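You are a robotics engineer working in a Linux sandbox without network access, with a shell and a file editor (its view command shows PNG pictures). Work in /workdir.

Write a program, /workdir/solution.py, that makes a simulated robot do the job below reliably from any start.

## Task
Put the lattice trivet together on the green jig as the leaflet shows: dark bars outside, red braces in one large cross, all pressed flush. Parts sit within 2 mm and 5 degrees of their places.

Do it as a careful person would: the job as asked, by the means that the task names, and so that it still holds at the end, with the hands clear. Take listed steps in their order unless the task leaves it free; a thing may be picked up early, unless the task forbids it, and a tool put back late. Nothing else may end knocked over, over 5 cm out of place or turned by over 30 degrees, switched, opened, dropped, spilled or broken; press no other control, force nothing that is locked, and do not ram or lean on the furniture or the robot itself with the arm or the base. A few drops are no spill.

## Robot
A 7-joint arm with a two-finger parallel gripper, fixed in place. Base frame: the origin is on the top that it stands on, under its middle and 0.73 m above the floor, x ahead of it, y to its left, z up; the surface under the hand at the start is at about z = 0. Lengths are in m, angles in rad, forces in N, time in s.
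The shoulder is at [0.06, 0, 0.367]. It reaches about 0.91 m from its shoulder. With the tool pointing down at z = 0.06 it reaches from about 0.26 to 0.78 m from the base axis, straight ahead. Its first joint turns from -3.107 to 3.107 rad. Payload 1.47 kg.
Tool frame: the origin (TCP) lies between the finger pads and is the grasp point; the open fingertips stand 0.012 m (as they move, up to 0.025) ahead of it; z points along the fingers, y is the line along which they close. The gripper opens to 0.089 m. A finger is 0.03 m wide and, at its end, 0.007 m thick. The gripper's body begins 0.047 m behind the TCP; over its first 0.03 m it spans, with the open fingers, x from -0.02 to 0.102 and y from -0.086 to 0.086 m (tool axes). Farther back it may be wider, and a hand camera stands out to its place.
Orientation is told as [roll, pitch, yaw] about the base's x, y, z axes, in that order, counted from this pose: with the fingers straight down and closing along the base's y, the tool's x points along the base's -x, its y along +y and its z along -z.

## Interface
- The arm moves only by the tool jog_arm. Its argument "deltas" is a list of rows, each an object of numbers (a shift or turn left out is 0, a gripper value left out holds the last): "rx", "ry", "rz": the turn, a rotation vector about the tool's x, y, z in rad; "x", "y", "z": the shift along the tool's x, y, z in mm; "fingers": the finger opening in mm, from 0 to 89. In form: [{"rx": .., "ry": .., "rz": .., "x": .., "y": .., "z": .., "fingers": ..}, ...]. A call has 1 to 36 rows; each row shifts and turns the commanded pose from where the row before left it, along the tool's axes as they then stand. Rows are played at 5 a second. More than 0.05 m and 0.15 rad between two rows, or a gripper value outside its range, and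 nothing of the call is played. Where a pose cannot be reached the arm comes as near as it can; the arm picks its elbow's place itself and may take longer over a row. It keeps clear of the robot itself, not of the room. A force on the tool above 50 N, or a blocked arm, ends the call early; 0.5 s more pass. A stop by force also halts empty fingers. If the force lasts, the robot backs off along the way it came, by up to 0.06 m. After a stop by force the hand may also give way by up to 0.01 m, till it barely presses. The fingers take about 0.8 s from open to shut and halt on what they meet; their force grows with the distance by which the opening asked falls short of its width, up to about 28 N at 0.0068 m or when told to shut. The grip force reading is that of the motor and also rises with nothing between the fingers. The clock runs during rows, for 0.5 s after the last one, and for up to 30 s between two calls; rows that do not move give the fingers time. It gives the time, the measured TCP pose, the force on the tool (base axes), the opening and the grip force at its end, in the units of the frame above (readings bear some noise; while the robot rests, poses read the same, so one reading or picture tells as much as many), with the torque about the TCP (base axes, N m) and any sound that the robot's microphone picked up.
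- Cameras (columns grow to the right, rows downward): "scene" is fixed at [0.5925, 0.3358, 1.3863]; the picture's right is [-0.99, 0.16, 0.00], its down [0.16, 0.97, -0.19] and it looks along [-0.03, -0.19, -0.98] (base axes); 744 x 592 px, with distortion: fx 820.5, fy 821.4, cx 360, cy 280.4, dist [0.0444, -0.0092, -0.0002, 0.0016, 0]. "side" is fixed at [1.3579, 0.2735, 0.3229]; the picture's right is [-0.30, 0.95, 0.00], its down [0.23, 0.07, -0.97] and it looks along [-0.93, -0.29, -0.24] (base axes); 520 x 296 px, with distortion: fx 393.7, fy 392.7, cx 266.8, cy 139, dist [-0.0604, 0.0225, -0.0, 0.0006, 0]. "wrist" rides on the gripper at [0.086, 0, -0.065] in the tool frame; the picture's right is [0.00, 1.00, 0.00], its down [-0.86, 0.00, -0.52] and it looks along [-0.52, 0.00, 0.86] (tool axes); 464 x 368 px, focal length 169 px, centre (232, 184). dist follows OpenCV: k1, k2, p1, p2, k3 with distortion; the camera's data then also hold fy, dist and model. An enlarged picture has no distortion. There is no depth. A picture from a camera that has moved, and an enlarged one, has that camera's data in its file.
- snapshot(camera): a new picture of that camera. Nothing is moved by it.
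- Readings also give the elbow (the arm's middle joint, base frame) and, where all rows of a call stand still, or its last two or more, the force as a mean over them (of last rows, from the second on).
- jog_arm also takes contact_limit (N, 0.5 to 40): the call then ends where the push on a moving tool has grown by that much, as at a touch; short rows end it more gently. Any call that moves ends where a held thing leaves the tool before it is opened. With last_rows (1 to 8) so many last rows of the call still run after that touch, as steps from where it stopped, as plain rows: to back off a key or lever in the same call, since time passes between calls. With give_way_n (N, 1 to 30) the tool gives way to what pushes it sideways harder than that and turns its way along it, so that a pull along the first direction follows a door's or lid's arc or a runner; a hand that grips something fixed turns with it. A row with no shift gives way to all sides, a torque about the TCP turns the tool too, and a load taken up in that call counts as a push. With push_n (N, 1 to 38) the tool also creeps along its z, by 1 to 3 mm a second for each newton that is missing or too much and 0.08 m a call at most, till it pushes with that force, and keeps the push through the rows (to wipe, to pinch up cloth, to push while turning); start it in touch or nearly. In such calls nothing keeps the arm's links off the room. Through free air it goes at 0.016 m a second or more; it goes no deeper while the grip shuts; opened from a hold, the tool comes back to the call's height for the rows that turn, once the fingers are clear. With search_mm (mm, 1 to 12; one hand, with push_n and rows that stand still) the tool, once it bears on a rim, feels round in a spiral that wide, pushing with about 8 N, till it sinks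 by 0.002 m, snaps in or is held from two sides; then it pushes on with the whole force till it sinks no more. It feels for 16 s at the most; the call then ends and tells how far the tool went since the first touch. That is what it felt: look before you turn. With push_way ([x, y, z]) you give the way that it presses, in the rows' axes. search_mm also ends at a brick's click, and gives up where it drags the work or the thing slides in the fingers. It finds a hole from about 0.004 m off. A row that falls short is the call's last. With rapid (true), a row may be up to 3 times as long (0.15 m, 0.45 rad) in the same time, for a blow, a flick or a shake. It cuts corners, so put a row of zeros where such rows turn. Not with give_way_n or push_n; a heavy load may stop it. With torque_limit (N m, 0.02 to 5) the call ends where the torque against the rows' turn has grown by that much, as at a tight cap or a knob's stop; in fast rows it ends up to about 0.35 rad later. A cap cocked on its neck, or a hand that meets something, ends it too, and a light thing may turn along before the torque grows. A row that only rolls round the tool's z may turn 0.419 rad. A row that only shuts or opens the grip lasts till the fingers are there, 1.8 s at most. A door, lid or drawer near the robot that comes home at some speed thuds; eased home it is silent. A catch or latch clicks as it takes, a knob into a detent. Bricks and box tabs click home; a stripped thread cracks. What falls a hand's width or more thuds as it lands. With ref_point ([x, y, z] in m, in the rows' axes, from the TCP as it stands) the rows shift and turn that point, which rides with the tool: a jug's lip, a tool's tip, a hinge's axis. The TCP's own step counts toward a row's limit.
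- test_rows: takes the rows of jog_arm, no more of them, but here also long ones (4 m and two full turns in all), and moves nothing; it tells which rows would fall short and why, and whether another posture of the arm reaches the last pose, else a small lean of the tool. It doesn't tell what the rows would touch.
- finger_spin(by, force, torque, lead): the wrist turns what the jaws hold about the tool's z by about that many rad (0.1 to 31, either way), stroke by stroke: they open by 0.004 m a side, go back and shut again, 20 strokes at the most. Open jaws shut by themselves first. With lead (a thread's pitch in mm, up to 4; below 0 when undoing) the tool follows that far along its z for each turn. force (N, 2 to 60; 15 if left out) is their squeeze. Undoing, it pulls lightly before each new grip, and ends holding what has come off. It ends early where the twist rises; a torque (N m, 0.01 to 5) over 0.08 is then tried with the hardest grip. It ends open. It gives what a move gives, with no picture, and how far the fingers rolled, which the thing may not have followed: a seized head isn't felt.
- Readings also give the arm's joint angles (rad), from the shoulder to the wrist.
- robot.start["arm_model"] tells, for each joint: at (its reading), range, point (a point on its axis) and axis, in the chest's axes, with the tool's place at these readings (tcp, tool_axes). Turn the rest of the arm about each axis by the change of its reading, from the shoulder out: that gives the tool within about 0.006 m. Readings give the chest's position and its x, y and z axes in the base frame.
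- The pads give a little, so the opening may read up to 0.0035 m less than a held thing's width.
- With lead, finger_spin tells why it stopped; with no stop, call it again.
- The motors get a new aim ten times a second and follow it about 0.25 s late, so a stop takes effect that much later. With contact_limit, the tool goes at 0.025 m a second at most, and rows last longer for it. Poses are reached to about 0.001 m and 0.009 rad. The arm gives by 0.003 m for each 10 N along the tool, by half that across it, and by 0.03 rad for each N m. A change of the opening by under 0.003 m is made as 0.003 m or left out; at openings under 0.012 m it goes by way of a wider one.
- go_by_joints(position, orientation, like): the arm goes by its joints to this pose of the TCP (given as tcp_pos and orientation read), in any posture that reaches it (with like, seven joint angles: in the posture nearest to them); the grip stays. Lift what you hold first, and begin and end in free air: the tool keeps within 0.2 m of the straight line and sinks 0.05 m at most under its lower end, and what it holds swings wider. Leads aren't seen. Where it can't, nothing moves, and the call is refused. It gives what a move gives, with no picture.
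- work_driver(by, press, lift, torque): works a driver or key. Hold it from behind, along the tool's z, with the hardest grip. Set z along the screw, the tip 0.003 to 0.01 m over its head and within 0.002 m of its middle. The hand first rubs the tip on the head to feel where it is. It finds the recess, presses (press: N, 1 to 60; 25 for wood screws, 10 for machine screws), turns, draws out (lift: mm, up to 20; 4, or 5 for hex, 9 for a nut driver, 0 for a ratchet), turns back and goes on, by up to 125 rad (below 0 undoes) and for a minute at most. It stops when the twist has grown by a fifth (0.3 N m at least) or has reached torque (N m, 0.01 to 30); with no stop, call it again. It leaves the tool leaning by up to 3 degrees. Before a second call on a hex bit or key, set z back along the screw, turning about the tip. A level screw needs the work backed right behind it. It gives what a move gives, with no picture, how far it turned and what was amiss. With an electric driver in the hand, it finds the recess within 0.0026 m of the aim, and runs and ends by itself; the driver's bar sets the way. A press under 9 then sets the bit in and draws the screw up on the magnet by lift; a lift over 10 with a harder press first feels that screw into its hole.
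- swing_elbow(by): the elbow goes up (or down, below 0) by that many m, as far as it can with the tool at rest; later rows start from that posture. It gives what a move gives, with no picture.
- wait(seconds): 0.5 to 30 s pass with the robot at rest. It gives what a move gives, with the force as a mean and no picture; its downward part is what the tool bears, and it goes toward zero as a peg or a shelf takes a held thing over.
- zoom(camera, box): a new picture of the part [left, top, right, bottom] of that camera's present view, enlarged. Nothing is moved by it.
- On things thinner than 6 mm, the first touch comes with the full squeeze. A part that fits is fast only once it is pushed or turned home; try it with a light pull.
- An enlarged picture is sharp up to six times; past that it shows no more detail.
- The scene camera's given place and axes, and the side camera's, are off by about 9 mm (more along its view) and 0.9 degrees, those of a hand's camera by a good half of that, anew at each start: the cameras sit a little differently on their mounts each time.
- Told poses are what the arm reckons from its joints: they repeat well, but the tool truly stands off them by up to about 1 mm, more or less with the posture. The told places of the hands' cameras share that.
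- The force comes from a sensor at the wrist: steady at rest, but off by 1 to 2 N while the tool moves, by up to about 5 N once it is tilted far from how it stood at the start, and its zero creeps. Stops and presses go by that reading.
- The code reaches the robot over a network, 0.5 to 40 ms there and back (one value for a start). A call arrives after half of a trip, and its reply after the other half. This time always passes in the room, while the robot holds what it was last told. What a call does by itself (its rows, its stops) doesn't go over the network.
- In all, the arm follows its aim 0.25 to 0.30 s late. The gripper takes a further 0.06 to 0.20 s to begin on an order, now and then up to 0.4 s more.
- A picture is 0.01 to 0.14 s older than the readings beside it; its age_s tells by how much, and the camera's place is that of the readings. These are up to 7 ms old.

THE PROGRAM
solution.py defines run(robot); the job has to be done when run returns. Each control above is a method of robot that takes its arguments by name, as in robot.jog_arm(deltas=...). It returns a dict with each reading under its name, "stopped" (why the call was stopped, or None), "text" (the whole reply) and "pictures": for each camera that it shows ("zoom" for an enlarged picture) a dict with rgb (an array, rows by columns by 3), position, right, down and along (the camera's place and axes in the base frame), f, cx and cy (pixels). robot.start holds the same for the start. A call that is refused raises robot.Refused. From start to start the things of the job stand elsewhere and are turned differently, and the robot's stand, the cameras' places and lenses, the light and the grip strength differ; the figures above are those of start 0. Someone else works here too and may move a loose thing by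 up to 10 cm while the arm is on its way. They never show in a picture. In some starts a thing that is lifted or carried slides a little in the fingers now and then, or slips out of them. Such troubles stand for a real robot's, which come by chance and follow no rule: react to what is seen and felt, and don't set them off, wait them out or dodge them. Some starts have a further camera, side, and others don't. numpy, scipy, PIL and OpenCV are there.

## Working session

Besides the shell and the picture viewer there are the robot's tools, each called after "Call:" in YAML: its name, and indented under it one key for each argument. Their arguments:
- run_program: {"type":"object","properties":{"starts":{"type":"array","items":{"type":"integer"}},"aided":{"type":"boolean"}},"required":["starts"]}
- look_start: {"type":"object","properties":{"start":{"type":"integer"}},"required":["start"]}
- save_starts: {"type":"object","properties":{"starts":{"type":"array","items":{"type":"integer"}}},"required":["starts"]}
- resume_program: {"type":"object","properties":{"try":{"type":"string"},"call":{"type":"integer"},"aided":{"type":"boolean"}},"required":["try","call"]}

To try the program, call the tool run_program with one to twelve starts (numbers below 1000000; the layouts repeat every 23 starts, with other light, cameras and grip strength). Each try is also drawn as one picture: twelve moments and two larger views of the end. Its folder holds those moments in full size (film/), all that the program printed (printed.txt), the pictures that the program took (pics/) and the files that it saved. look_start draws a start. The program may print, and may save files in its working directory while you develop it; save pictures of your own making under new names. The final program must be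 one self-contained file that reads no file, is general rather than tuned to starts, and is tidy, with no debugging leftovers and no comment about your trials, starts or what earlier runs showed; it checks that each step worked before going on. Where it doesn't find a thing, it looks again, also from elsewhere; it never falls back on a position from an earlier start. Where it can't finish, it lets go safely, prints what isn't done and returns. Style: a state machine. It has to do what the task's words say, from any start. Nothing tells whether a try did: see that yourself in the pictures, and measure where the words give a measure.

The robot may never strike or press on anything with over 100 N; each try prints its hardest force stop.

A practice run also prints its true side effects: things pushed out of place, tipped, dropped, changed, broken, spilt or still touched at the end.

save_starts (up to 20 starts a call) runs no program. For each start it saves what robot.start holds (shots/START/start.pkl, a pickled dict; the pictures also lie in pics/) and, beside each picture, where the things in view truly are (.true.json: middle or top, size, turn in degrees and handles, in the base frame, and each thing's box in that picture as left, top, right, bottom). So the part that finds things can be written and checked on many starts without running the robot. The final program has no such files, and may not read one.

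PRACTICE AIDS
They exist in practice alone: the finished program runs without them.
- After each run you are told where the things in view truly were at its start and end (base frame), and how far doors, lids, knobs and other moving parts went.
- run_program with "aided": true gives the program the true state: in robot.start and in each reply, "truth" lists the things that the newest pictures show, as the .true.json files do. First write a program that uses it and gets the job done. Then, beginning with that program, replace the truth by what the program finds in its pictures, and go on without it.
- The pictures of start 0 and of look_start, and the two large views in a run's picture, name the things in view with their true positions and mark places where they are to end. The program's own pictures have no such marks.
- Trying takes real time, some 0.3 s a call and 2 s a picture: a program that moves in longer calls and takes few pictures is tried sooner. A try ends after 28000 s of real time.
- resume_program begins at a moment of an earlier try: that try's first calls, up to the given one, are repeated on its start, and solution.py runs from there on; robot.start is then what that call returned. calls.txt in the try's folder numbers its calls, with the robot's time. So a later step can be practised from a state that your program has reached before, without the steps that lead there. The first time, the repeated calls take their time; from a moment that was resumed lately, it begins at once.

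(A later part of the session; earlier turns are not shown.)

```bash
cd /workdir && wc -l src/* && cat src/1_geometry.py src/2_vision.py
```

```text
  252 src/1_geometry.py
  327 src/2_vision.py
  158 src/3_arm.py
  243 src/4_bench.py
  165 src/5_hand.py
  136 src/6_fit.py
  101 src/7_job.py
 1382 total
"""Put the lattice trivet together on the green jig, in the order of the leaflet.

Lengths are in mm and poses are 4x4 matrices in the base frame. A part's frame
lies at its middle, with x along it and z toward its notches. The jig's frame
lies on the middle of its plate, with x along the lower bars.
"""
import re
from dataclasses import dataclass
from functools import cached_property, lru_cache
from itertools import islice, product

import cv2
import numpy as np
from scipy.ndimage import gaussian_filter1d
from scipy.spatial.transform import Rotation

PITCH = 52.0
LINES = PITCH * np.array([-1.5, -0.5, 0.5, 1.5])
HEIGHT = 16.0
PLATE = np.array([240.0, 220.0, 12.0])
LEAFLET_WIDTH, LEAFLET_LENGTH, LEAFLET_SLOPE = 425.0, 305.0, np.radians(60)
SHOULDER = np.array([60.0, 0.0, 367.0])
DOWN = np.diag([1.0, -1.0, -1.0, 1.0])


# ---------------------------------------------------------------- geometry

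def frame(xyz=(0, 0, 0), turn=(0, 0, 0)):
    pose = np.eye(4)
    pose[:3, :3] = Rotation.from_rotvec(turn).as_matrix()
    pose[:3, 3] = xyz
    return pose


def level(x, y, z, heading):
    return frame((x, y, z), (0, 0, heading))


def shifted(pose, by):
    return frame(by) @ pose


def inverse(pose):
    return np.linalg.inv(pose)


def apply(pose, points):
    return np.asarray(points, float) @ pose[:3, :3].T + pose[:3, 3]


def turn_of(pose):
    return Rotation.from_matrix(pose[:3, :3]).as_rotvec()


def heading_of(pose):
    return np.arctan2(pose[1, 0], pose[0, 0])


def wrap(angle):
    return (angle + np.pi) % (2 * np.pi) - np.pi


def norm(vectors):
    return np.linalg.norm(vectors, axis=-1)


def prism(outline, low, high, axis):
    """The two caps of a convex outline that is drawn out along an axis."""
    outline = np.array(outline, float)
    return np.array([np.insert(outline, axis, end, axis=1) for end in (low, high)])


def box(x0, x1, y0, y1, z0, z1):
    return prism([(x0, y0), (x1, y0), (x1, y1), (x0, y1)], z0, z1, 2)


def tooth(a, b, base, top, chamfer):
    return [(a, base), (b, base), (b, top - chamfer), (b - chamfer, top),
            (a + chamfer, top), (a, top - chamfer)]


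def between_slots(end, slot):
    marks = [-end] + [line + side * slot / 2 for line in LINES for side in (-1, 1)] + [end]
    return zip(marks[::2], marks[1::2])


class Shape:
    """A union of convex solids, with points strung along their edges."""

    def __init__(self, solids, spacing=3.0, rounding=0.0):
        self.solids, self.rounding = solids, rounding
        self.corners = np.concatenate([solid.reshape(-1, 3) for solid in solids])
        self.size = np.ptp(self.corners, axis=0)
        faces, points, tangents = [], [], []
        for solid in solids:
            ahead = np.roll(solid, -1, axis=1)
            cap = np.cross(solid[0, 1] - solid[0, 0], solid[0, 2] - solid[0, 0])
            normals = np.vstack([np.cross(ahead[0] - solid[0], solid[1] - solid[0]), cap, cap])
            spots = np.vstack([solid[0], solid[:, 0]])
            outward = np.sign(((spots - solid.mean((0, 1))) * normals).sum(1))
            normals *= (outward / norm(normals))[:, None]
            faces.append(np.c_[normals, (normals * spots).sum(1)])
            for a, b in zip(np.vstack([*solid, solid[0]]), np.vstack([*ahead, solid[1]])):
                count = int(norm(b - a) / spacing + 0.1)
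                points += [a + (b - a) * (i + 0.5) / count for i in range(count)]
                tangents += [(b - a) / norm(b - a)] * count
        most = max(map(len, faces))
        self.faces = np.array([np.pad(f, ((0, most - len(f)), (0, 0)), 'edge') for f in faces])
        self.points, self.tangents = np.array(points), np.array(tangents)
        self.skin = np.vstack([self.points, self.corners])

    def cast(self, origin, rays):
        """How far each ray runs till it meets the shape, and the normal there."""
        slope = np.tensordot(rays, self.faces[..., :3], (1, 2))
        slope[np.abs(slope) < 1e-12] = 1e-12
        run = (self.faces[..., 3] - self.faces[..., :3] @ origin) / slope
        entering = np.where(slope < 0, run, -np.inf)
        enter, leave = entering.max(2), np.where(slope > 0, run, np.inf).min(2)
        enter[(enter > leave) | (enter < 0)] = np.inf
        index, solid = np.arange(len(rays)), enter.argmin(1)
        return enter[index, solid], self.faces[solid, entering[index, solid].argmax(1), :3]

    def distance(self, points):
        """How far outside the shape each point lies at least; negative inside."""
        return (np.tensordot(points, self.faces[..., :3], (1, 2)) - self.faces[..., 3]).max(2).min(1)


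def bar_shape():
    teeth = [box(a, b, -6, 6, 0, 8) for a, b in between_slots(98, 12.7)]
    return Shape([box(-98, 98, -6, 6, -8, 0)] + teeth, rounding=0.8)


def brace_shape(notched):
    outline = [(22.8, -5), (27.75, 0), (22.8, 5), (-22.8, 5), (-27.75, 0), (-22.8, -5)]
    if not notched:
        return Shape([prism(outline, -8, 8, 2)], 2.0, 0.8)
    half = np.array(outline[:3] + [(5.3, 5), (5.3, -5)])
    return Shape([prism(outline, -8, 0, 2), prism(half, 0, 8, 2), prism(-half, 0, 8, 2)], 2.0, 0.8)


def jig_shape():
    x, y = PLATE[:2] / 2 - 0.6
    solids = [box(-x, x, -y, y, -PLATE[2], 0)]
    for side in (-1, 1):
        rail = np.array([(98.25, 0), (108.3, 0), (108.3, 6), (99.75, 6), (98.25, 4.5)]) * (side, 1)
        solids.append(prism(rail, -94.05, 94.05, 1))
        solids += [prism(tooth(a, b, 0, 6, 1.5), side * 87.2, side * 97.9, 0)
                   for a, b in between_slots(94.05, 12.5)]
    return Shape(solids)


def leaflet_shape():
    """The leaflet on its stand; the frame lies on its front edge, with y toward the back."""
    back, top = LEAFLET_LENGTH * np.cos(LEAFLET_SLOPE), LEAFLET_LENGTH * np.sin(LEAFLET_SLOPE)
    wedge = [(-6, 0), (back + 40, 0), (back + 40, top + 15), (back - 20, top + 15)]
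    return Shape([prism(wedge, -LEAFLET_WIDTH / 2 - 8, LEAFLET_WIDTH / 2 + 8, 0)], 20)


def tip_length(opening):
    """How far the fingertips stand ahead of the TCP; the fingers swing on 55 mm links."""
    return np.sqrt(55.0 ** 2 - (opening / 2 - 8.9) ** 2) - 30.0


@lru_cache(maxsize=None)
def finger_shape(opening, margin=0.0):
    gap, tip = opening / 2, tip_length(opening)
    solids = []
    for side in (-1, 1):
        for thick, end in ((7, tip), (13, tip - 14)):
            solids.append(box(-15 - margin, 15 + margin, side * (gap - margin / 2),
                              side * (gap + thick + margin), tip - 42, end + margin))
    return Shape(solids, 4.0)


@lru_cache(maxsize=None)
def palm_shape(opening):
    """Knuckles, body, camera and wrist, in the tool frame."""
    gap, tip = opening / 2, tip_length(opening)
    bulge = 57 + 0.33 * opening
    knuckle = np.array([(gap, tip - 40), (gap + 19, tip - 40), (bulge, -54), (bulge, -62), (52, -85), (gap / 2, -85)])
    return Shape([prism(knuckle, -17, 17, 0), prism(knuckle * (-1, 1), -17, 17, 0),
                  prism([(-24, -52), (24, -52), (40, -150), (-40, -150)], -54, 54, 1),
                  box(-62, -36, -22, 22, -135, -90), box(-50, 50, -50, 50, -290, -150)], 12.0)


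BAR, PLAIN_BRACE, NOTCHED_BRACE = bar_shape(), brace_shape(False), brace_shape(True)
JIG, LEAFLET = jig_shape(), leaflet_shape()
CAMERA = Shape([box(68, 104, -14, 14, -84, -46)], 12.0)
BEHIND_LEAFLET = Shape([box(-900, 900, 200, 400, 0, 900)], 400)
STAND = Shape([box(-170, 132, -125, 235, 60, 102), box(-10, 126, -66, 66, 0, 440)], 50)


@dataclass(eq=False)
class Body:
    shape: Shape
    pose: np.ndarray
    colour: str = 'other'
    known: bool = False

    @property
    def place(self):
        return self.pose[:3, 3]

    @property
    def corners(self):
        return apply(self.pose, self.shape.corners)

    @property
    def flat(self):
        """The level frame at its middle."""
        return level(*self.place, heading_of(self.pose))

    def distance(self, points):
        return self.shape.distance(apply(inverse(self.pose), points))

    def at(self, pose):
        return Body(self.shape, pose, self.colour, self.known)


def cast(bodies, origin, rays):
    """For each ray: the distance to the first body, the normal there and that body's index."""
    runs, normals, hit = np.full(len(rays), 1e6), np.zeros((len(rays), 3)), np.full(len(rays), -1)
    for index, body in enumerate(bodies):
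        axes = body.pose[:3, :3]
        run, normal = body.shape.cast((origin - body.place) @ axes, rays @ axes)
        nearer = run < runs
        runs[nearer], normals[nearer], hit[nearer] = run[nearer], normal[nearer] @ axes.T, index
    return runs, normals, hit


def hand_at(pose, opening):
    return [Body(finger_shape(opening), pose), Body(palm_shape(opening), pose), Body(CAMERA, pose)]


def clearance(movers, obstacles, enough=20.0):
    """The least distance between two groups of bodies, as far as it is under `enough`."""
    least = enough
    boxes = [(corners.min(0), corners.max(0)) for corners in (body.corners for body in obstacles)]
    for mover in movers:
        corners = mover.corners
        low, high = corners.min(0), corners.max(0)
        for obstacle, (other_low, other_high) in zip(obstacles, boxes):
            if max((low - other_high).max(), (other_low - high).max()) < least:
                for a, b in ((mover, obstacle), (obstacle, mover)):
                    least = min(least, a.distance(apply(b.pose, b.shape.skin)).min())
    return least


def lowest(bodies):
    return min(body.corners[:, 2].min() for body in bodies)


# ---------------------------------------------------------------- vision

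SWELL, CREASE = 0.05, 0.25
BARE = ('table', 'green')
TABLE_TINT = np.exp([-0.135, 0.0, 0.135])
RED_KEY, GREEN_KEY = np.array([1.0, -1.0, 0.0]), np.array([0.0, 1.0, -1.0])


def told_camera_pose(picture):
    pose = np.eye(4)
    axes = np.c_[picture['right'], picture['down'], picture['along']]
    pose[:3, :3] = Rotation.from_matrix(axes).as_matrix()
    pose[:3, 3] = 1000 * np.asarray(picture['position'])
    return pose


def white_balance(rgb):
    """Gains that give the blue table top its usual tint."""
    pixels = cv2.blur(rgb.astype(np.float32), (5, 5)).reshape(-1, 3) + 4
    pixels = pixels[pixels[:, 1] > 50]
    blueness = np.log(pixels[:, 2] / pixels[:, 0]) + np.log(pixels[:, 2] / pixels[:, 1])
    table = np.median(pixels[blueness > np.percentile(blueness, 95) - 0.12], axis=0)
    return TABLE_TINT * table[1] / table


class View:
    """A picture with its camera; `carrier` is the pose that the camera is mounted on."""

    def __init__(self, picture, gains, carrier, mount, hand=()):
        self.raw, self.gains = picture['rgb'], gains
        self.f = picture['f']
        self.centre = np.array([picture['cx'], picture['cy']]) - 0.5
        self.size = np.array(self.raw.shape[1::-1])
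        self.carrier, self.mount, self.hand = carrier, mount, list(hand)

    @cached_property
    def rgb(self):
        return (self.raw * self.gains).astype(np.float32)

    @property
    def pose(self):
        return self.carrier @ self.mount

    @property
    def eye(self):
        return self.pose[:3, 3]

    def project(self, points):
        local = apply(inverse(self.pose), points)
        return self.centre + self.f * local[..., :2] / np.maximum(local[..., 2:], 1)

    def rays(self, pixels):
        rays = np.c_[(pixels - self.centre) / self.f, np.ones(len(pixels))] @ self.pose[:3, :3].T
        return rays / norm(rays)[:, None]

    def holds(self, points, border=4):
        pixels = self.project(points)
        return ((pixels > border) & (pixels < self.size - border)).all(-1)

    def sees(self, points, hidden=()):
        return self.holds(points) & (cast(self.hand + list(hidden), self.eye, points - self.eye)[0] > 1)

    def cover(self, bodies):
        """The pixels that the bodies take up."""
        mask = np.zeros(self.size[::-1], np.uint8)
        for body in bodies:
            for solid in body.shape.solids:
                corners = apply(body.pose, solid.reshape(-1, 3))
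                corners = corners[(corners - self.eye) @ self.pose[:3, 2] > 10]
                if len(corners) > 2:
                    hull = cv2.convexHull(np.round(16 * self.project(corners)).astype(np.int32))
                    cv2.fillConvexPoly(mask, hull, 1, shift=4)
        return mask > 0

    @cached_property
    def masks(self):
        """The pixels of each colour, by the logarithms of red and blue over green."""
        rgb = cv2.GaussianBlur(self.rgb, (0, 0), 0.9) + 3
        r, b = np.log(rgb[..., 0] / rgb[..., 1]), np.log(rgb[..., 2] / rgb[..., 1])
        blue = (r < -0.03) & (b > 0.03)
        bright = rgb[..., 1] / (np.median(rgb[blue, 1]) if blue.mean() > 0.02 else 105.0)
        green = (r + 0.4 * b < -0.15) & (b < -0.03) & (bright > 0.2)
        red = (r > 0.33) & (r + 0.55 * b > 0.29)
        shaded = (bright < 0.65) & (b > -0.18)
        return {'green': green, 'red': red,
                'table': (r + 0.4 * b < -0.03) & (r < 0.01) & ((b > 0.03) | shaded) & (bright > 0.22) & ~green,
                'white': (np.abs(r - 0.02) < 0.08) & (np.abs(b + 0.02) < 0.09) & (bright > 0.7),
                'light': (b < -0.18) & (r > 0) & (r + 0.4 * b < 0.065) & (bright > 0.3),
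                'dark': (r > 0.05) & (r + 0.6 * b > 0.025) & ~red & (bright < 1.25) & (rgb[..., 0] > 18)}

    def from_above(self, mask, grid, hidden=()):
        """A mask of this picture, read off at the points of a grid."""
        if hidden:
            mask = mask & ~cv2.dilate(self.cover(hidden).astype(np.uint8), np.ones((3, 3))).astype(bool)
        pixels = self.project(grid).astype(np.float32)
        return cv2.remap(mask.astype(np.float32), pixels, None, cv2.INTER_LINEAR) > 0.5


def share(views, points, colours, hidden=()):
    """Of the points that are in view, the share that shows one of the colours; nan if few are."""
    seen, shown = np.zeros((2, len(points)), bool)
    for view in views:
        here = view.sees(points, hidden)
        columns, rows = np.round(view.project(points[here])).astype(int).T
        shown[here] |= np.any([view.masks[colour][rows, columns] for colour in colours], axis=0)
        seen |= here
    return shown[seen].mean() if seen.mean() > 0.3 else np.nan


def ground_grid(middle, reach, step, z):
    steps = np.arange(-reach, reach, step)
    x, y = np.meshgrid(middle[0] + steps, middle[1] + steps)
    return np.dstack([x, y, np.full_like(x, z)])


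def best_rectangle(points, length, width, cell, headings):
    """The rectangle that holds most points: its middle, its heading and the count."""
    best = (None, None, -1)
    for heading in headings:
        axes = level(0, 0, 0, heading)[:2, :2]
        local = points @ axes
        low = local.min(0) - cell
        cells = np.round((local - low) / cell).astype(int)
        counts = np.zeros(cells.max(0) + 2, np.float32)
        np.add.at(counts, tuple(cells.T), 1)
        window = (int(width / cell) | 1, int(length / cell) | 1)
        sums = cv2.boxFilter(counts, -1, window, normalize=False, borderType=cv2.BORDER_CONSTANT)
        sums = cv2.GaussianBlur(sums, (0, 0), 1.5)
        if sums.max() > best[2]:
            peak = np.array(np.unravel_index(sums.argmax(), sums.shape))
            best = (axes @ (low + cell * peak), heading, sums.max())
    return best


def find_parts(views, colour, middle, reach, z, furniture, hidden):
    """Rough poses of the bars or braces of one colour that lie about a place."""
    cell = 1.5
    length = (PLAIN_BRACE if colour == 'red' else BAR).size[0]
    grid = ground_grid(middle, reach, cell, z)
    mask = np.any([v.from_above(v.masks[colour], grid, v.hand + furniture + hidden) for v in views], axis=0)
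    mask = cv2.morphologyEx(mask.astype(np.uint8), cv2.MORPH_OPEN, np.ones((3, 3)))
    count, labels = cv2.connectedComponents(cv2.dilate(mask, np.ones((11, 11))))
    least, found = 5.5 * length / cell ** 2, []
    for label in range(1, count):
        points = grid[(labels == label) & (mask > 0)][:, :2]
        while least < len(points) < 25 * least:
            place, heading, filled = best_rectangle(points, length, 14, cell, np.radians(np.arange(0, 180, 2)))
            along, across = np.abs((points - place) @ level(0, 0, 0, heading)[:2, :2]).T
            own = (along < length / 2 + 12) & (across < 13)
            if filled < least:
                break
            (x, y), sides, angle = cv2.minAreaRect(points[own].astype(np.float32))
            pose = level(x, y, z, np.radians(angle + 90 * (sides[1] > sides[0])))
            beside = np.array(list(product(np.linspace(-0.5, 0.5, 7) * length, range(16, 41, 6), [0])))
            bare = [share(views, apply(pose, side * beside), BARE, furniture) for side in (-1, 1)]
            if max(sides) > 0.6 * length and not np.less(bare, 0.25).any() and np.greater(bare, 0.4).any():
                found.append(pose)
            points = points[~own]
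    return found


def find_jig(view, z):
    """The jig's rough pose, from the largest green patch of its size."""
    grid = ground_grid(SHOULDER, 1000, 2.5, z)
    mask = view.from_above(view.masks['green'], grid, view.hand).astype(np.uint8)
    count, labels = cv2.connectedComponents(cv2.morphologyEx(mask, cv2.MORPH_OPEN, np.ones((5, 5))))
    for label in sorted(range(1, count), key=lambda k: -(labels == k).sum()):
        (x, y), sides, angle = cv2.minAreaRect(grid[labels == label][:, :2].astype(np.float32))
        if np.all(np.abs(np.sort(sides) - np.sort(PLATE[:2])) < 25):
            return level(x, y, z, np.radians(angle + 90 * (sides[1] > sides[0])))
    return None


def find_leaflet(views, jig, z):
    """The leaflet's pose, from the line beside the jig where the table gives way to white paper."""
    cell = 2.5
    grid = ground_grid(jig.place, 560, cell, z)
    paper, table = (np.any([v.from_above(v.masks[colour], grid, v.hand) for v in views], axis=0)
                    for colour in ('white', 'table'))
    paper &= ~table
    best = (0, None)
    for side, skew in product((0, np.pi), np.radians(np.arange(-14, 14.1, 1))):
        base = level(*jig.place[:2], z, heading_of(jig.pose) + side + skew)
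        x, y = np.meshgrid(np.arange(-400, 400, cell), np.arange(110, 400, cell))
        spots = (apply(base, np.dstack([x, y, 0 * x])) - grid[0, 0])[..., :2].astype(np.float32) / cell
        white, blue = (cv2.blur(cv2.remap(m.astype(np.float32), spots, None, cv2.INTER_LINEAR), (1, 3))
                       for m in (paper, table))
        edge = cv2.blur(white[4:] * blue[:-4], (int(LEAFLET_WIDTH / cell), 1), borderType=cv2.BORDER_CONSTANT)
        row, column = np.unravel_index(edge.argmax(), edge.shape)
        if edge.max() > best[0]:
            best = (edge.max(), base @ frame((x[0, column], y[row + 2, 0], 0)))
    return Body(LEAFLET, best[1]) if best[0] > 0.55 else None


def trace_edges(view, body, others, reach, outline_only):
    """Look across each visible edge of a body for steps in the picture.

    Gives the edge points, the directions in which they are measured, the side on which the body
    lies (0 at a crease), and for each point the three clearest steps: their offsets and strengths.
    """
    eye, bodies = view.eye, [body] + others + view.hand
    points = apply(body.pose, body.shape.points)
    tangents = body.shape.tangents @ body.pose[:3, :3].T
    across = np.cross(points - eye, tangents)
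    keep = view.holds(points, 5 - 4 * reach * outline_only) & (norm(across) > 0.3 * norm(points - eye))
    points, tangents, across = points[keep], tangents[keep], across[keep] / norm(across[keep])[:, None]
    if len(points) == 0:
        return None
    depth = norm(points - eye)
    (run_a, normal_a, hit_a), (run_b, normal_b, hit_b) = (
        cast(bodies, eye, (points + side * across - eye) / depth[:, None]) for side in (0.03, -0.03))
    bare = np.array([other.colour in ('green', 'other') for other in others], bool)
    bare = np.r_[False, bare, np.zeros(len(view.hand), bool), True]
    outline = ((hit_a == 0) & bare[hit_b]) | ((hit_b == 0) & bare[hit_a])
    inward = np.where(hit_a != hit_b, np.where(hit_a == 0, 1, -1), np.sign(run_b - run_a) * (np.abs(run_a - run_b) > 2))
    crease = (normal_a * normal_b).sum(1) < 0.95
    keep = (np.abs(np.minimum(run_a, run_b) - depth) < 0.3) & (outline if outline_only else crease | (inward != 0))
    if not keep.any():
        return None
    points, tangents, across, outline, inward = (a[keep] for a in (points, tangents, across, outline, inward))
    cut = body.shape.rounding * np.minimum(np.abs(across @ body.pose[:3, :3]).sum(1) - 1, 0.41)
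    points = points + across * (inward * cut)[:, None]

    pixel = np.median(depth[keep]) / view.f
    count = int(np.ceil(reach / pixel)) + 3
    offsets = pixel * np.arange(-count, count + 1)
    spots = (points[:, None, None] + tangents[:, None, None] * np.linspace(-1, 1, 5)[:, None, None]
             + across[:, None, None] * offsets[:, None])
    pixels = view.project(spots).astype(np.float32).reshape(len(points), -1, 2)
    strips = cv2.remap(view.rgb, pixels, None, cv2.INTER_LINEAR, borderMode=cv2.BORDER_REPLICATE)
    slope = gaussian_filter1d(strips.reshape(len(points), 5, -1, 3).mean(1), 1.0, axis=1, order=1)
    key = GREEN_KEY if body.colour == 'green' else RED_KEY
    strength = np.where(outline[:, None], inward[:, None] * (slope @ key), 0.5 * norm(slope))

    before, here, after = strength[:, 1:-3], strength[:, 2:-2], strength[:, 3:-1]
    peaks = np.where((here >= before) & (here > after) & (here > 0.9), here, 0)
    exact = offsets[2:-2] + 0.5 * pixel * (before - after) / np.minimum(before - 2 * here + after, -1e-6)
    order = np.argsort(-peaks, axis=1)[:, :3]
    return points, across, inward, np.take_along_axis(exact, order, 1), np.take_along_axis(peaks, order, 1)


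def twist_rows(pose, points, directions):
    """How points move along their directions when a pose shifts and turns about its own axes."""
    directions = directions @ pose[:3, :3]
    return np.c_[directions, np.cross(apply(inverse(pose), points), directions)]


def fit(views, bodies, others, spread, reaches, mount_spread=None):
    """Move the bodies as one till their edges lie on those in the pictures.

    `spread` tells how far their pose may be off, as shifts and turns about the axes
    of the first; `reaches` how far to search in each pass. With `mount_spread` the
    camera's mount is fitted too. Gives the share of edge points that found an edge.
    """
    prior = 1 / np.maximum(np.r_[spread, mount_spread or np.zeros(6), SWELL], 1e-5) ** 2
    total, support = np.zeros(13), 0.0
    for reach in reaches:
        rows, offsets, strengths = [], [], []
        for view, body in product(views, bodies):
            traced = trace_edges(view, body, [b for b in bodies if b is not body] + others, reach, reach > 1.3)
            if traced:
                points, across, inward, offset, strength = traced
                rows.append(np.c_[twist_rows(bodies[0].pose, points, across),
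                                  -twist_rows(view.pose, points, across), inward])
                offsets.append(offset)
                strengths.append(strength)
        if sum(map(len, rows)) < 12:
            return 0.0
        rows, offsets, strengths = np.vstack(rows), np.vstack(offsets), np.vstack(strengths)
        index, change, total[12] = np.arange(len(rows)), np.zeros(13), 0.0
        trust = np.where(rows[:, 12], 1.0, CREASE) * min(1, 60 / len(rows)) / 0.15 ** 2
        for width in reach * np.array([0.8, 0.6, 0.45, 0.35, 0.25, 0.2]):
            misses = offsets - (rows @ change)[:, None]
            choice = (np.sqrt(strengths) / (1 + (misses / width) ** 2)).argmax(1)
            miss, seen = misses[index, choice], strengths[index, choice] > 0
            weight = trust * seen / (1 + (miss / width) ** 2) ** 2
            change += np.linalg.solve((rows.T * weight) @ rows + np.diag(prior),
                                      rows.T @ (weight * miss) - prior * (total + change))
        support = np.mean(seen & (np.abs(miss) < max(0.45, reach / 3)))
        total += change
        motion = bodies[0].pose @ frame(change[:3], change[3:6]) @ inverse(bodies[0].pose)
        for body in bodies:
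            body.pose = motion @ body.pose
        for view in views:
            view.mount = view.mount @ frame(change[6:9], change[9:12])
    return support


def mismatch(views, body, others):
    """The area about a body where its colour and its outline disagree, as a share of its own."""
    wrong = area = 0.0
    for view in views:
        own, scale = view.cover([body]), norm(body.place - view.eye) / view.f
        near = cv2.dilate(own.astype(np.uint8), np.ones((2 * int(2.5 / scale) + 1,) * 2)) > 0
        free, coloured = ~view.cover(view.hand), view.masks[body.colour]
        in_front = [other for other in others if other.colour != 'green' and other.place[2] > body.place[2] - 5]
        missing = own & ~coloured & (view.masks['table'] | view.masks['green'] | ~view.cover(in_front))
        spare = near & ~own & coloured & ~view.cover([other for other in others if other.colour == body.colour])
        differs = ((missing | spare) & free).astype(np.uint8)
        wrong += cv2.morphologyEx(differs, cv2.MORPH_OPEN, np.ones((3, 3))).sum() * scale ** 2
        area += (own & free).sum() * scale ** 2
    return wrong / area if area > 60 else 1.0


def lying_spread(pose, shift, turn):
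    """A spread for `fit` that lets a part slide and turn on what it lies on."""
    upright = np.abs(pose[2, :3])
    return np.r_[shift * (1 - upright) + 0.5 * upright, 0.003 * (1 - upright) + turn * upright]


def identify(views, rough, others, ground):
    """Tell a part's shape and which side is up. Gives the fitted part, or None if it is unclear."""
    kinds = [(BAR, k) for k in range(4)]
    if rough.colour == 'red':
        kinds = [(PLAIN_BRACE, 0), (PLAIN_BRACE, 1)] + [(NOTCHED_BRACE, k) for k in range(4)]
    rated = []
    for shape, quarters in kinds:
        pose = rough.flat @ frame(turn=(quarters * np.pi / 2, 0, 0))
        pose[2, 3] = ground + shape.size[2 - quarters % 2] / 2
        part = Body(shape, pose, rough.colour, True)
        support = fit(views, [part], others, lying_spread(pose, 8, 0.1), (8, 5, 3, 1.5, 1, 0.8))
        rated.append((mismatch(views, part, others) + 0.15 * (1 - support), part))
    (best, part), (second, _) = sorted(rated, key=lambda entry: entry[0])[:2]
    print('    id', part.colour, part.place.round(1), np.array([r[0] for r in rated]))  # DEV
    return part if best < 0.13 and second - best > 0.018 else None
```

```bash
cd /workdir && cat src/3_arm.py src/4_bench.py
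```

```text
# ---------------------------------------------------------------- the arm

ROLL_LIMIT = 2.55


class Setback(Exception):
    """A step has not worked."""


def polar(pose):
    """A tool pose as radius, azimuth, height, roll of the wrist and two angles of lean."""
    x, y = pose[:2, 3] - SHOULDER[:2]
    azimuth = np.arctan2(y, x)
    local = level(0, 0, 0, -azimuth) @ pose
    lean = np.cross((0, 0, -1), local[:3, 2])
    lean *= np.arccos(np.clip(-local[2, 2], -1, 1)) / max(norm(lean), 1e-9)
    return np.array([np.hypot(x, y), azimuth, pose[2, 3], heading_of(frame(turn=-lean) @ local), *lean[:2]])


def from_polar(radius, azimuth, z, roll=0.0, lean_x=0.0, lean_y=0.0):
    turned = level(*SHOULDER[:2], 0, azimuth)
    return turned @ frame((radius, 0, z), (lean_x, lean_y, 0)) @ level(0, 0, 0, roll) @ DOWN


def in_reach(pose):
    """Whether the wrist's roll and its distance from the shoulder allow a tool pose."""
    axis = pose[:3, 2]
    outward = (pose[:3, 3] - SHOULDER) * (1, 1, 0)
    outward -= axis * (outward @ axis)
    wrist = pose[:3, 3] - 247 * axis - 76 * outward / norm(outward)
    return abs(polar(pose)[3]) < ROLL_LIMIT and 124 < norm(wrist - SHOULDER) < 640


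def straight(start, end, step):
    """Poses on the straight way between two, a row apart."""
    turn = turn_of(inverse(start) @ end)
    count = int(np.ceil(max(norm(end[:3, 3] - start[:3, 3]) / step, norm(turn) / 0.14, 1e-9)))
    return [shifted(start @ frame(turn=t * turn), t * (end[:3, 3] - start[:3, 3]))
            for t in np.arange(1, count + 1) / count]


def rows_along(start, path):
    steps = [inverse(a) @ b for a, b in zip([start] + path, path)]
    return [dict(zip(('x', 'y', 'z', 'rx', 'ry', 'rz'), map(float, np.r_[step[:3, 3], turn_of(step)])))
            for step in steps]


class Arm:
    """The robot's controls in mm and poses; `aim` is the commanded pose and `pose` the measured one."""

    def __init__(self, robot):
        self.robot = robot
        self.read(robot.start)
        self.aim, self.opening = self.pose, self.width
        self.told_mount = inverse(self.pose) @ told_camera_pose(robot.start['pictures']['wrist'])
        self.mount, self.scene_error = self.told_mount, np.eye(4)
        self.first_pictures = robot.start['pictures']
        self.gains = {name: white_balance(picture['rgb']) for name, picture in self.first_pictures.items()}

    def read(self, reply):
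        self.pose = frame(1000 * np.asarray(reply['tcp_pos']))
        self.pose[:3, :3] = Rotation.from_euler('xyz', reply['orientation']).as_matrix() * (-1, 1, -1)
        self.force = np.asarray(reply.get('mean force', reply['wrist_force']), float)
        self.moment = np.asarray(reply['moment'], float)
        self.width = 1000 * reply['width']
        self.joints = np.asarray(reply['joint angles'])
        self.stopped = reply['stopped']

    def move(self, *poses, step=40.0, opening=None, rest=2, **limits):
        """Go through the poses on straight lines; tells whether the way was gone to its end."""
        path = [self.aim]
        for pose in poses:
            path += straight(path[-1], pose, step)
        path = path[1:] + path[-1:] * rest
        self.opening = self.opening if opening is None else opening
        for first in range(0, len(path), 36):
            part = path[first:first + 36]
            rows = [dict(row, fingers=float(self.opening)) for row in rows_along(self.aim, part)]
            self.read(self.robot.jog_arm(deltas=rows, **limits))
            if self.stopped:
                fine = [p for a, b in zip([self.aim] + part, part) for p in straight(a, b, 0.5)]
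                self.aim = min(fine, key=lambda pose: self.gap(pose))
                if self.gap(self.aim) > 4:
                    self.aim = self.pose
                return False
            self.aim = part[-1]
        return True

    def gap(self, pose):
        off = inverse(self.pose) @ pose
        return norm(off[:3, 3]) + 100 * norm(turn_of(off))

    def travel(self, *poses, **options):
        """A move through free air that has to arrive."""
        arrived = self.move(*poses, **options)
        gap = self.gap(self.aim)
        if gap > 2:
            self.aim = self.pose
        if not arrived or gap > 10:
            raise Setback(f'the arm did not arrive ({self.stopped})')

    def settle(self, pose):
        """Correct the pose finely. The motors ignore small steps, so the way leads over a detour."""
        aim = pose @ inverse(self.pose) @ self.aim
        self.travel(shifted(aim, (0, 0, 4)) @ frame(turn=(0.03, 0, 0)), aim, step=2.0)

    def set_fingers(self, opening):
        self.move(opening=opening, rest=4)

    def try_out(self, path):
        """Whether the arm can follow a whole path, and whether it gets to the last pose."""
        marks = [path[i] for i in np.unique(np.linspace(0, len(path) - 1, 34).round().astype(int))]
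        try:
            verdict = self.robot.test_rows(deltas=rows_along(self.aim, marks))['text'].split('(')[0]
        except self.robot.Refused:
            return False, True
        fine = 'fall short' not in verdict
        return fine, fine or str(len(marks)) not in re.findall(r'\d+', verdict)

    def straighten(self, pose):
        """Go to a pose high in the air with the elbow upright."""
        _, azimuth, _, roll, _, _ = polar(pose)
        orientation = Rotation.from_matrix(pose[:3, :3] * (-1, 1, -1)).as_euler('xyz')
        try:
            self.read(self.robot.go_by_joints(position=list(pose[:3, 3] / 1000), orientation=list(orientation),
                                              like=[azimuth, -0.3, 0, 1.7, 0, 1.0, -roll]))
        except self.robot.Refused as refusal:
            raise Setback(f'the arm cannot change its posture ({refusal})')
        self.aim = pose if self.gap(pose) < 3 else self.pose

    def lens(self, camera, pose=None):
        """A camera's whole view, without a new picture."""
        return self.view(camera, self.first_pictures[camera], self.pose if pose is None else pose)

    def view(self, camera, picture, pose):
        if camera == 'scene':
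            return View(picture, self.gains[camera], self.scene_error, told_camera_pose(picture))
        width = round(self.width)
        hand = [Body(finger_shape(width, 1.5), pose), Body(palm_shape(width), pose)]
        return View(picture, self.gains[camera], pose, self.mount, hand)

    def look(self, camera, points=None, border=12.0):
        """A picture that is enlarged about the points, with a border in mm."""
        lens = self.lens(camera)
        middle, size = lens.size / 2, lens.size
        if points is not None:
            pixels = np.clip(lens.project(points), 0, lens.size)
            extent = np.ptp(pixels, axis=0) + 2 * border * lens.f / norm(points - lens.eye).min()
            size = lens.size * np.clip((extent / lens.size).max(), 1 / 6, 1)
            middle = np.clip((pixels.min(0) + pixels.max(0)) / 2, size / 2, lens.size - size / 2)
        corners = np.clip(np.r_[middle - size / 2, middle + size / 2], 0, np.tile(lens.size, 2))
        picture = self.robot.zoom(camera=camera, box=[float(c) for c in corners])['pictures']['zoom']
        if camera == 'wrist':
            self.pose = self.pose.copy()
            self.pose[:3, :3] = (told_camera_pose(picture) @ inverse(self.told_mount))[:3, :3]
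        return self.view(camera, picture, self.pose)


# ---------------------------------------------------------------- what is on the bench

COLOURS = ('dark', 'light', 'red')
TRAVEL_OPENING = 24.0
HIGH = 350.0


def square(middle, reach, z=0.0):
    return np.array([(middle[0] + x, middle[1] + y, z) for x in (-reach, reach) for y in (-reach, reach)])


def stretch(body, start, end):
    """The corners of a body's box between two places along it."""
    _, width, height = body.shape.size / 2
    return apply(body.pose, box(start, end, -width, width, -height, height).reshape(-1, 3))


def sweep(stops, step):
    """Poses a row apart on a way that runs through polar stops."""
    path = []
    for a, b in zip(stops, stops[1:]):
        change = b - a
        length = norm(change[:3] * (1, max(a[0], b[0]), 1))
        count = int(np.ceil(max(length / step, (abs(change[1] + change[3]) + norm(change[4:])) / 0.13) - 1e-6))
        path += [from_polar(*(a + change * (i + 1) / count)) for i in range(count)]
    return path


class Bench:
    """Finds the jig, the leaflet and the parts, and moves the hand among them."""

    def __init__(self, arm):
        self.arm = arm
        self.jig = None
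        self.furniture = [Body(STAND, np.eye(4))]
        self.loose, self.placed = [], []
        self.scene_views = []
        self.parkings = 0

    @property
    def ground(self):
        return self.jig.place[2] - PLATE[2]

    def solids(self, without=None):
        return [body for body in [self.jig] + self.placed + self.loose if body is not without]

    def obstacles(self, without=None):
        return self.solids(without) + self.furniture

    def over_jig(self, z, roll=0.0, back=0.0):
        radius, azimuth = polar(self.jig.pose @ DOWN)[:2]
        return from_polar(radius, azimuth, z, roll) @ frame((-back, 0, 0))

    def route(self, goal, held=None, then=()):
        """A free way to a pose, as low as the things on the bench allow; `held` is in the tool frame."""
        opening = max(round(self.arm.width), TRAVEL_OPENING)

        def movers(pose):
            return hand_at(pose, opening) + ([held.at(pose @ held.pose)] if held else [])

        def is_free(pose):
            return in_reach(pose) and clearance(movers(pose), self.furniture) > 5

        if not is_free(goal):
            return None
        floor = self.ground + PLATE[2] + HEIGHT + (9 if held else 13)
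        start, end, hub = polar(self.arm.aim), polar(goal), polar(self.over_jig(0))
        for height in (0, 120, 190, 270, HIGH):
            a, b = start.copy(), end.copy()
            a[2] = max(height, a[2] + max(0, floor - lowest(movers(self.arm.aim))))
            b[2] = max(height, b[2] + max(0, floor - lowest(movers(goal))))
            over = [np.r_[hub[:2], max(a[2], b[2]), roll, 0, 0] for roll in (a[3], b[3])]
            for stops in ([], [np.r_[b[:3], a[3], b[4:]]], [np.r_[a[:3], b[3], a[4:]]], over):
                stops = [a, *stops, b]
                across = sweep(stops, 30 if held else 40)
                if all(is_free(pose) and lowest(movers(pose)) > floor - 3 for pose in across):
                    up, down = sweep([start, a], 20), sweep([b, end], 20)
                    path = up + up[-1:] + across + across[-1:] * bool(down) + down + [goal]
                    follows, arrives = self.arm.try_out(path + list(then))
                    if follows or not arrives:
                        return path if follows else None
        return None

    def go(self, goal, held=None):
        path = self.route(goal, held)
        if path is None:
            raise Setback('there is no free way')
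        self.arm.travel(*path, step=45.0)

    def find_jig_from_afar(self):
        arm = self.arm
        radius, azimuth, _, roll, _, _ = polar(arm.pose)
        arm.travel(from_polar(radius, azimuth, HIGH, roll))
        for swing in (0.0, 0.5, -0.5, 1.0):
            if swing:
                arm.straighten(from_polar(330, azimuth + swing, HIGH))
            self.scene_views = [arm.look('scene')]
            pose = find_jig(self.scene_views[0], PLATE[2])
            if pose is not None:
                self.jig = Body(JIG, pose, 'green')
                return
        raise Setback('the jig is not in sight')

    def measure_jig(self):
        """Feel the jig's height, then fit its pose and the hand camera's mount to views from all round."""
        arm = self.arm
        arm.straighten(self.over_jig(HIGH, back=40))
        arm.travel(self.over_jig(200, back=40), opening=TRAVEL_OPENING)
        view = arm.look('wrist')
        view.gains = arm.gains['wrist'] = white_balance(view.raw)
        pose = find_jig(view, self.jig.place[2])
        if pose is None:
            raise Setback('the hand camera does not see the jig')
        self.jig.pose = pose
        arm.travel(self.over_jig(PLATE[2] + tip_length(0) + 18), opening=0.0)
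        if arm.move(shifted(arm.aim, (0, 0, -33)), step=1.0, rest=0, contact_limit=4):
            raise Setback('the jig was not felt')
        self.jig.pose[2, 3] = arm.pose[2, 3] - tip_length(0)
        views = []
        for roll, z in ((0.0, 150), (1.5, 120), (-1.5, 120)):
            arm.travel(shifted(arm.aim, (0, 0, 20)), self.over_jig(z, roll, back=20), opening=TRAVEL_OPENING)
            views += [arm.look('wrist', square(apply(self.jig.pose, (x, y, 0)), 40, self.jig.place[2]))
                      for x in (-80, 80) for y in (-70, 70)]
        support = fit(views, [self.jig], [], (10, 10, 0.1, 0.001, 0.001, 0.05), (10, 6, 3, 2, 1.2, 0.8, 0.8),
                      (5, 5, 5, 0.015, 0.015, 0.015))
        print('    jig', support, self.jig.place, turn_of(self.jig.pose), (views[0].mount - arm.told_mount)[:3, 3], turn_of(inverse(arm.told_mount) @ views[0].mount))  # DEV
        if support < 0.4:
            raise Setback('the jig does not match its pictures')
        arm.mount = views[0].mount

    def align_scene_camera(self):
        """Correct the fixed camera by the jig, and find the leaflet in its pictures."""
        arm = self.arm
        radius, azimuth = polar(self.over_jig(0))[:2]
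        arm.travel(self.over_jig(HIGH))
        for swing in (0.7, -0.7):
            arm.travel(*sweep([polar(arm.aim), np.array([300, azimuth + swing, HIGH, 0, 0, 0])], 40), step=45.0)
            self.scene_views.append(arm.look('scene'))
        poses = [pose for pose in (find_jig(view, self.jig.place[2]) for view in self.scene_views) if pose is not None]
        seen = self.jig.at(poses[-1])
        if abs(wrap(heading_of(seen.pose) - heading_of(self.jig.pose))) > np.pi / 2:
            seen.pose = seen.pose @ level(0, 0, 0, np.pi)
        s = fit(self.scene_views, [seen], [], (8, 8, 12, 0.008, 0.008, 0.03), (8, 5, 3, 2, 2))
        print('    scene', s, seen.place - self.jig.place, turn_of(inverse(seen.pose) @ self.jig.pose))  # DEV
        arm.scene_error = self.jig.pose @ inverse(seen.pose) @ arm.scene_error
        for view in self.scene_views:
            view.carrier = arm.scene_error
        leaflet = find_leaflet(self.scene_views, self.jig, self.ground)
        if leaflet is None:
            raise Setback('the leaflet is not in sight')
        self.furniture += [leaflet, Body(BEHIND_LEAFLET, leaflet.pose)]

    def note_parts(self, views, middle, reach):
        """Forget the parts that the views show to be gone and add those that are new."""
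        def is_gone(part):
            half = 0.4 * part.shape.size[0]
            spots = [(x, y, 0) for x in np.linspace(-half, half, 9) for y in range(-10, 11, 4)]
            return share(views, apply(part.flat, spots), BARE) > 0.85

        def is_same(part, pose):
            along, across, _ = np.abs(apply(inverse(part.flat), pose[:3, 3]))
            return along < 0.3 * part.shape.size[0] and across < 11

        self.loose = [part for part in self.loose if not is_gone(part)]
        for colour in COLOURS:
            for pose in find_parts(views, colour, middle, reach, self.ground + HEIGHT / 2, self.furniture[:2], [self.jig]):
                if not any(part.colour == colour and is_same(part, pose) for part in self.loose):
                    self.loose.append(Body(PLAIN_BRACE if colour == 'red' else BAR, pose, colour))

    def survey(self):
        """Move the arm aside, each time to another place, and look over the bench with the fixed camera."""
        radius, azimuth = polar(self.over_jig(0))[:2]
        leaflet_side = np.sign(wrap(polar(self.furniture[1].pose @ DOWN)[1] - azimuth))
        swing = (-0.9, 0.7, -0.4, 0.3)[self.parkings % 4] * leaflet_side
        self.parkings += 1
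        self.go(from_polar(300, np.clip(azimuth + swing, -1.9, 1.9), HIGH))
        self.scene_views = [self.arm.look('scene', square(self.jig.place + (x, y, 0), 250))
                            for x in (-250, 250) for y in (-250, 250)]
        self.note_parts(self.scene_views, self.jig.place, 560)

    def side_view(self, part, tried):
        """The way to a pose from which the hand camera sees a part's side."""
        arm, options = self.arm, []
        now, azimuth = polar(arm.aim), polar(part.flat @ DOWN)[1]
        tangent = np.array([np.sin(azimuth), -np.cos(azimuth), 0])
        for eighths, side, along, lean in product(range(8), (-100, 100, -70, 70), (0, -45, 45), (0, 0.3, 0.6, -0.4)):
            eye = apply(part.flat, (along, side, 150))
            pose = frame(turn=lean * tangent) @ level(0, 0, 0, heading_of(part.pose) + eighths * np.pi / 4) @ DOWN
            pose[:3, 3] = eye - pose[:3, :3] @ arm.mount[:3, 3]
            if in_reach(pose):
                radius, _, _, roll, _, _ = polar(pose)
                cost = (15 * abs(roll - now[3]) + 10 * abs(roll) + 25 * bool(eighths % 4) + 0.3 * abs(along) - abs(side)
                        + 100 * abs(lean) + max(0, 270 - radius) + sum(max(0, 150 - norm(eye - old)) for old in tried))
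                options.append((cost, pose))
        points = apply(part.pose, part.shape.points[::3])
        for most_hidden in (0.1, 0.5):
            for _, pose in sorted(options, key=lambda option: option[0]):
                lens = arm.lens('wrist', pose)
                hidden = cast(self.solids(part) + self.furniture[:2], lens.eye, points - lens.eye)[0] < 1
                if lens.sees(points).all() and hidden.mean() < most_hidden:
                    path = self.route(pose)
                    if path:
                        return path
        raise Setback('a part cannot be seen from the side')

    def close_ups(self, part):
        half = part.shape.size[0] / 2
        ends = [(-half, 0), (0, half)] if part.shape is BAR else [(-half, half)]
        return [self.arm.look('wrist', stretch(part, *end), 16) for end in ends]

    def inspect(self, part):
        """Look at a part from the side. Gives it with its true shape and pose, or None."""
        tried = []
        while len(tried) < 3:
            self.arm.travel(*self.side_view(part, tried), step=45.0, opening=TRAVEL_OPENING)
            views = self.close_ups(part) + [self.arm.look('wrist', square(part.place, 100))]
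            tried.append(views[0].eye)
            self.note_parts(views, part.place, 170)
            if part not in self.loose:
                return None
            for other in self.loose:
                if other is not part and not other.known and clearance([part], [other], 60) < 60:
                    self.refit(views, other, 8)
            found = identify(views, part, self.solids(part), self.ground)
            if found:
                self.loose[self.loose.index(part)] = found
                return found
        self.loose.remove(part)
        return None

    def refit(self, views, part, reach):
        """Bring a loose part's pose up to date, if the views show it near where it was."""
        moved, others = part.at(part.pose), self.solids(part)
        reaches = [r for r in (8, 5, 3, 1.5, 1, 0.8) if r <= reach]
        support = fit(views, [moved], others, lying_spread(part.pose, reach, 0.01 * reach), reaches)
        wrong = mismatch(views, moved, others)
        print('    refit', part.colour, round(support, 2), round(wrong, 3), moved.place - part.place)  # DEV
        if support < 0.35 or wrong > 0.2:
            return False
        part.pose = moved.pose
        return True
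```

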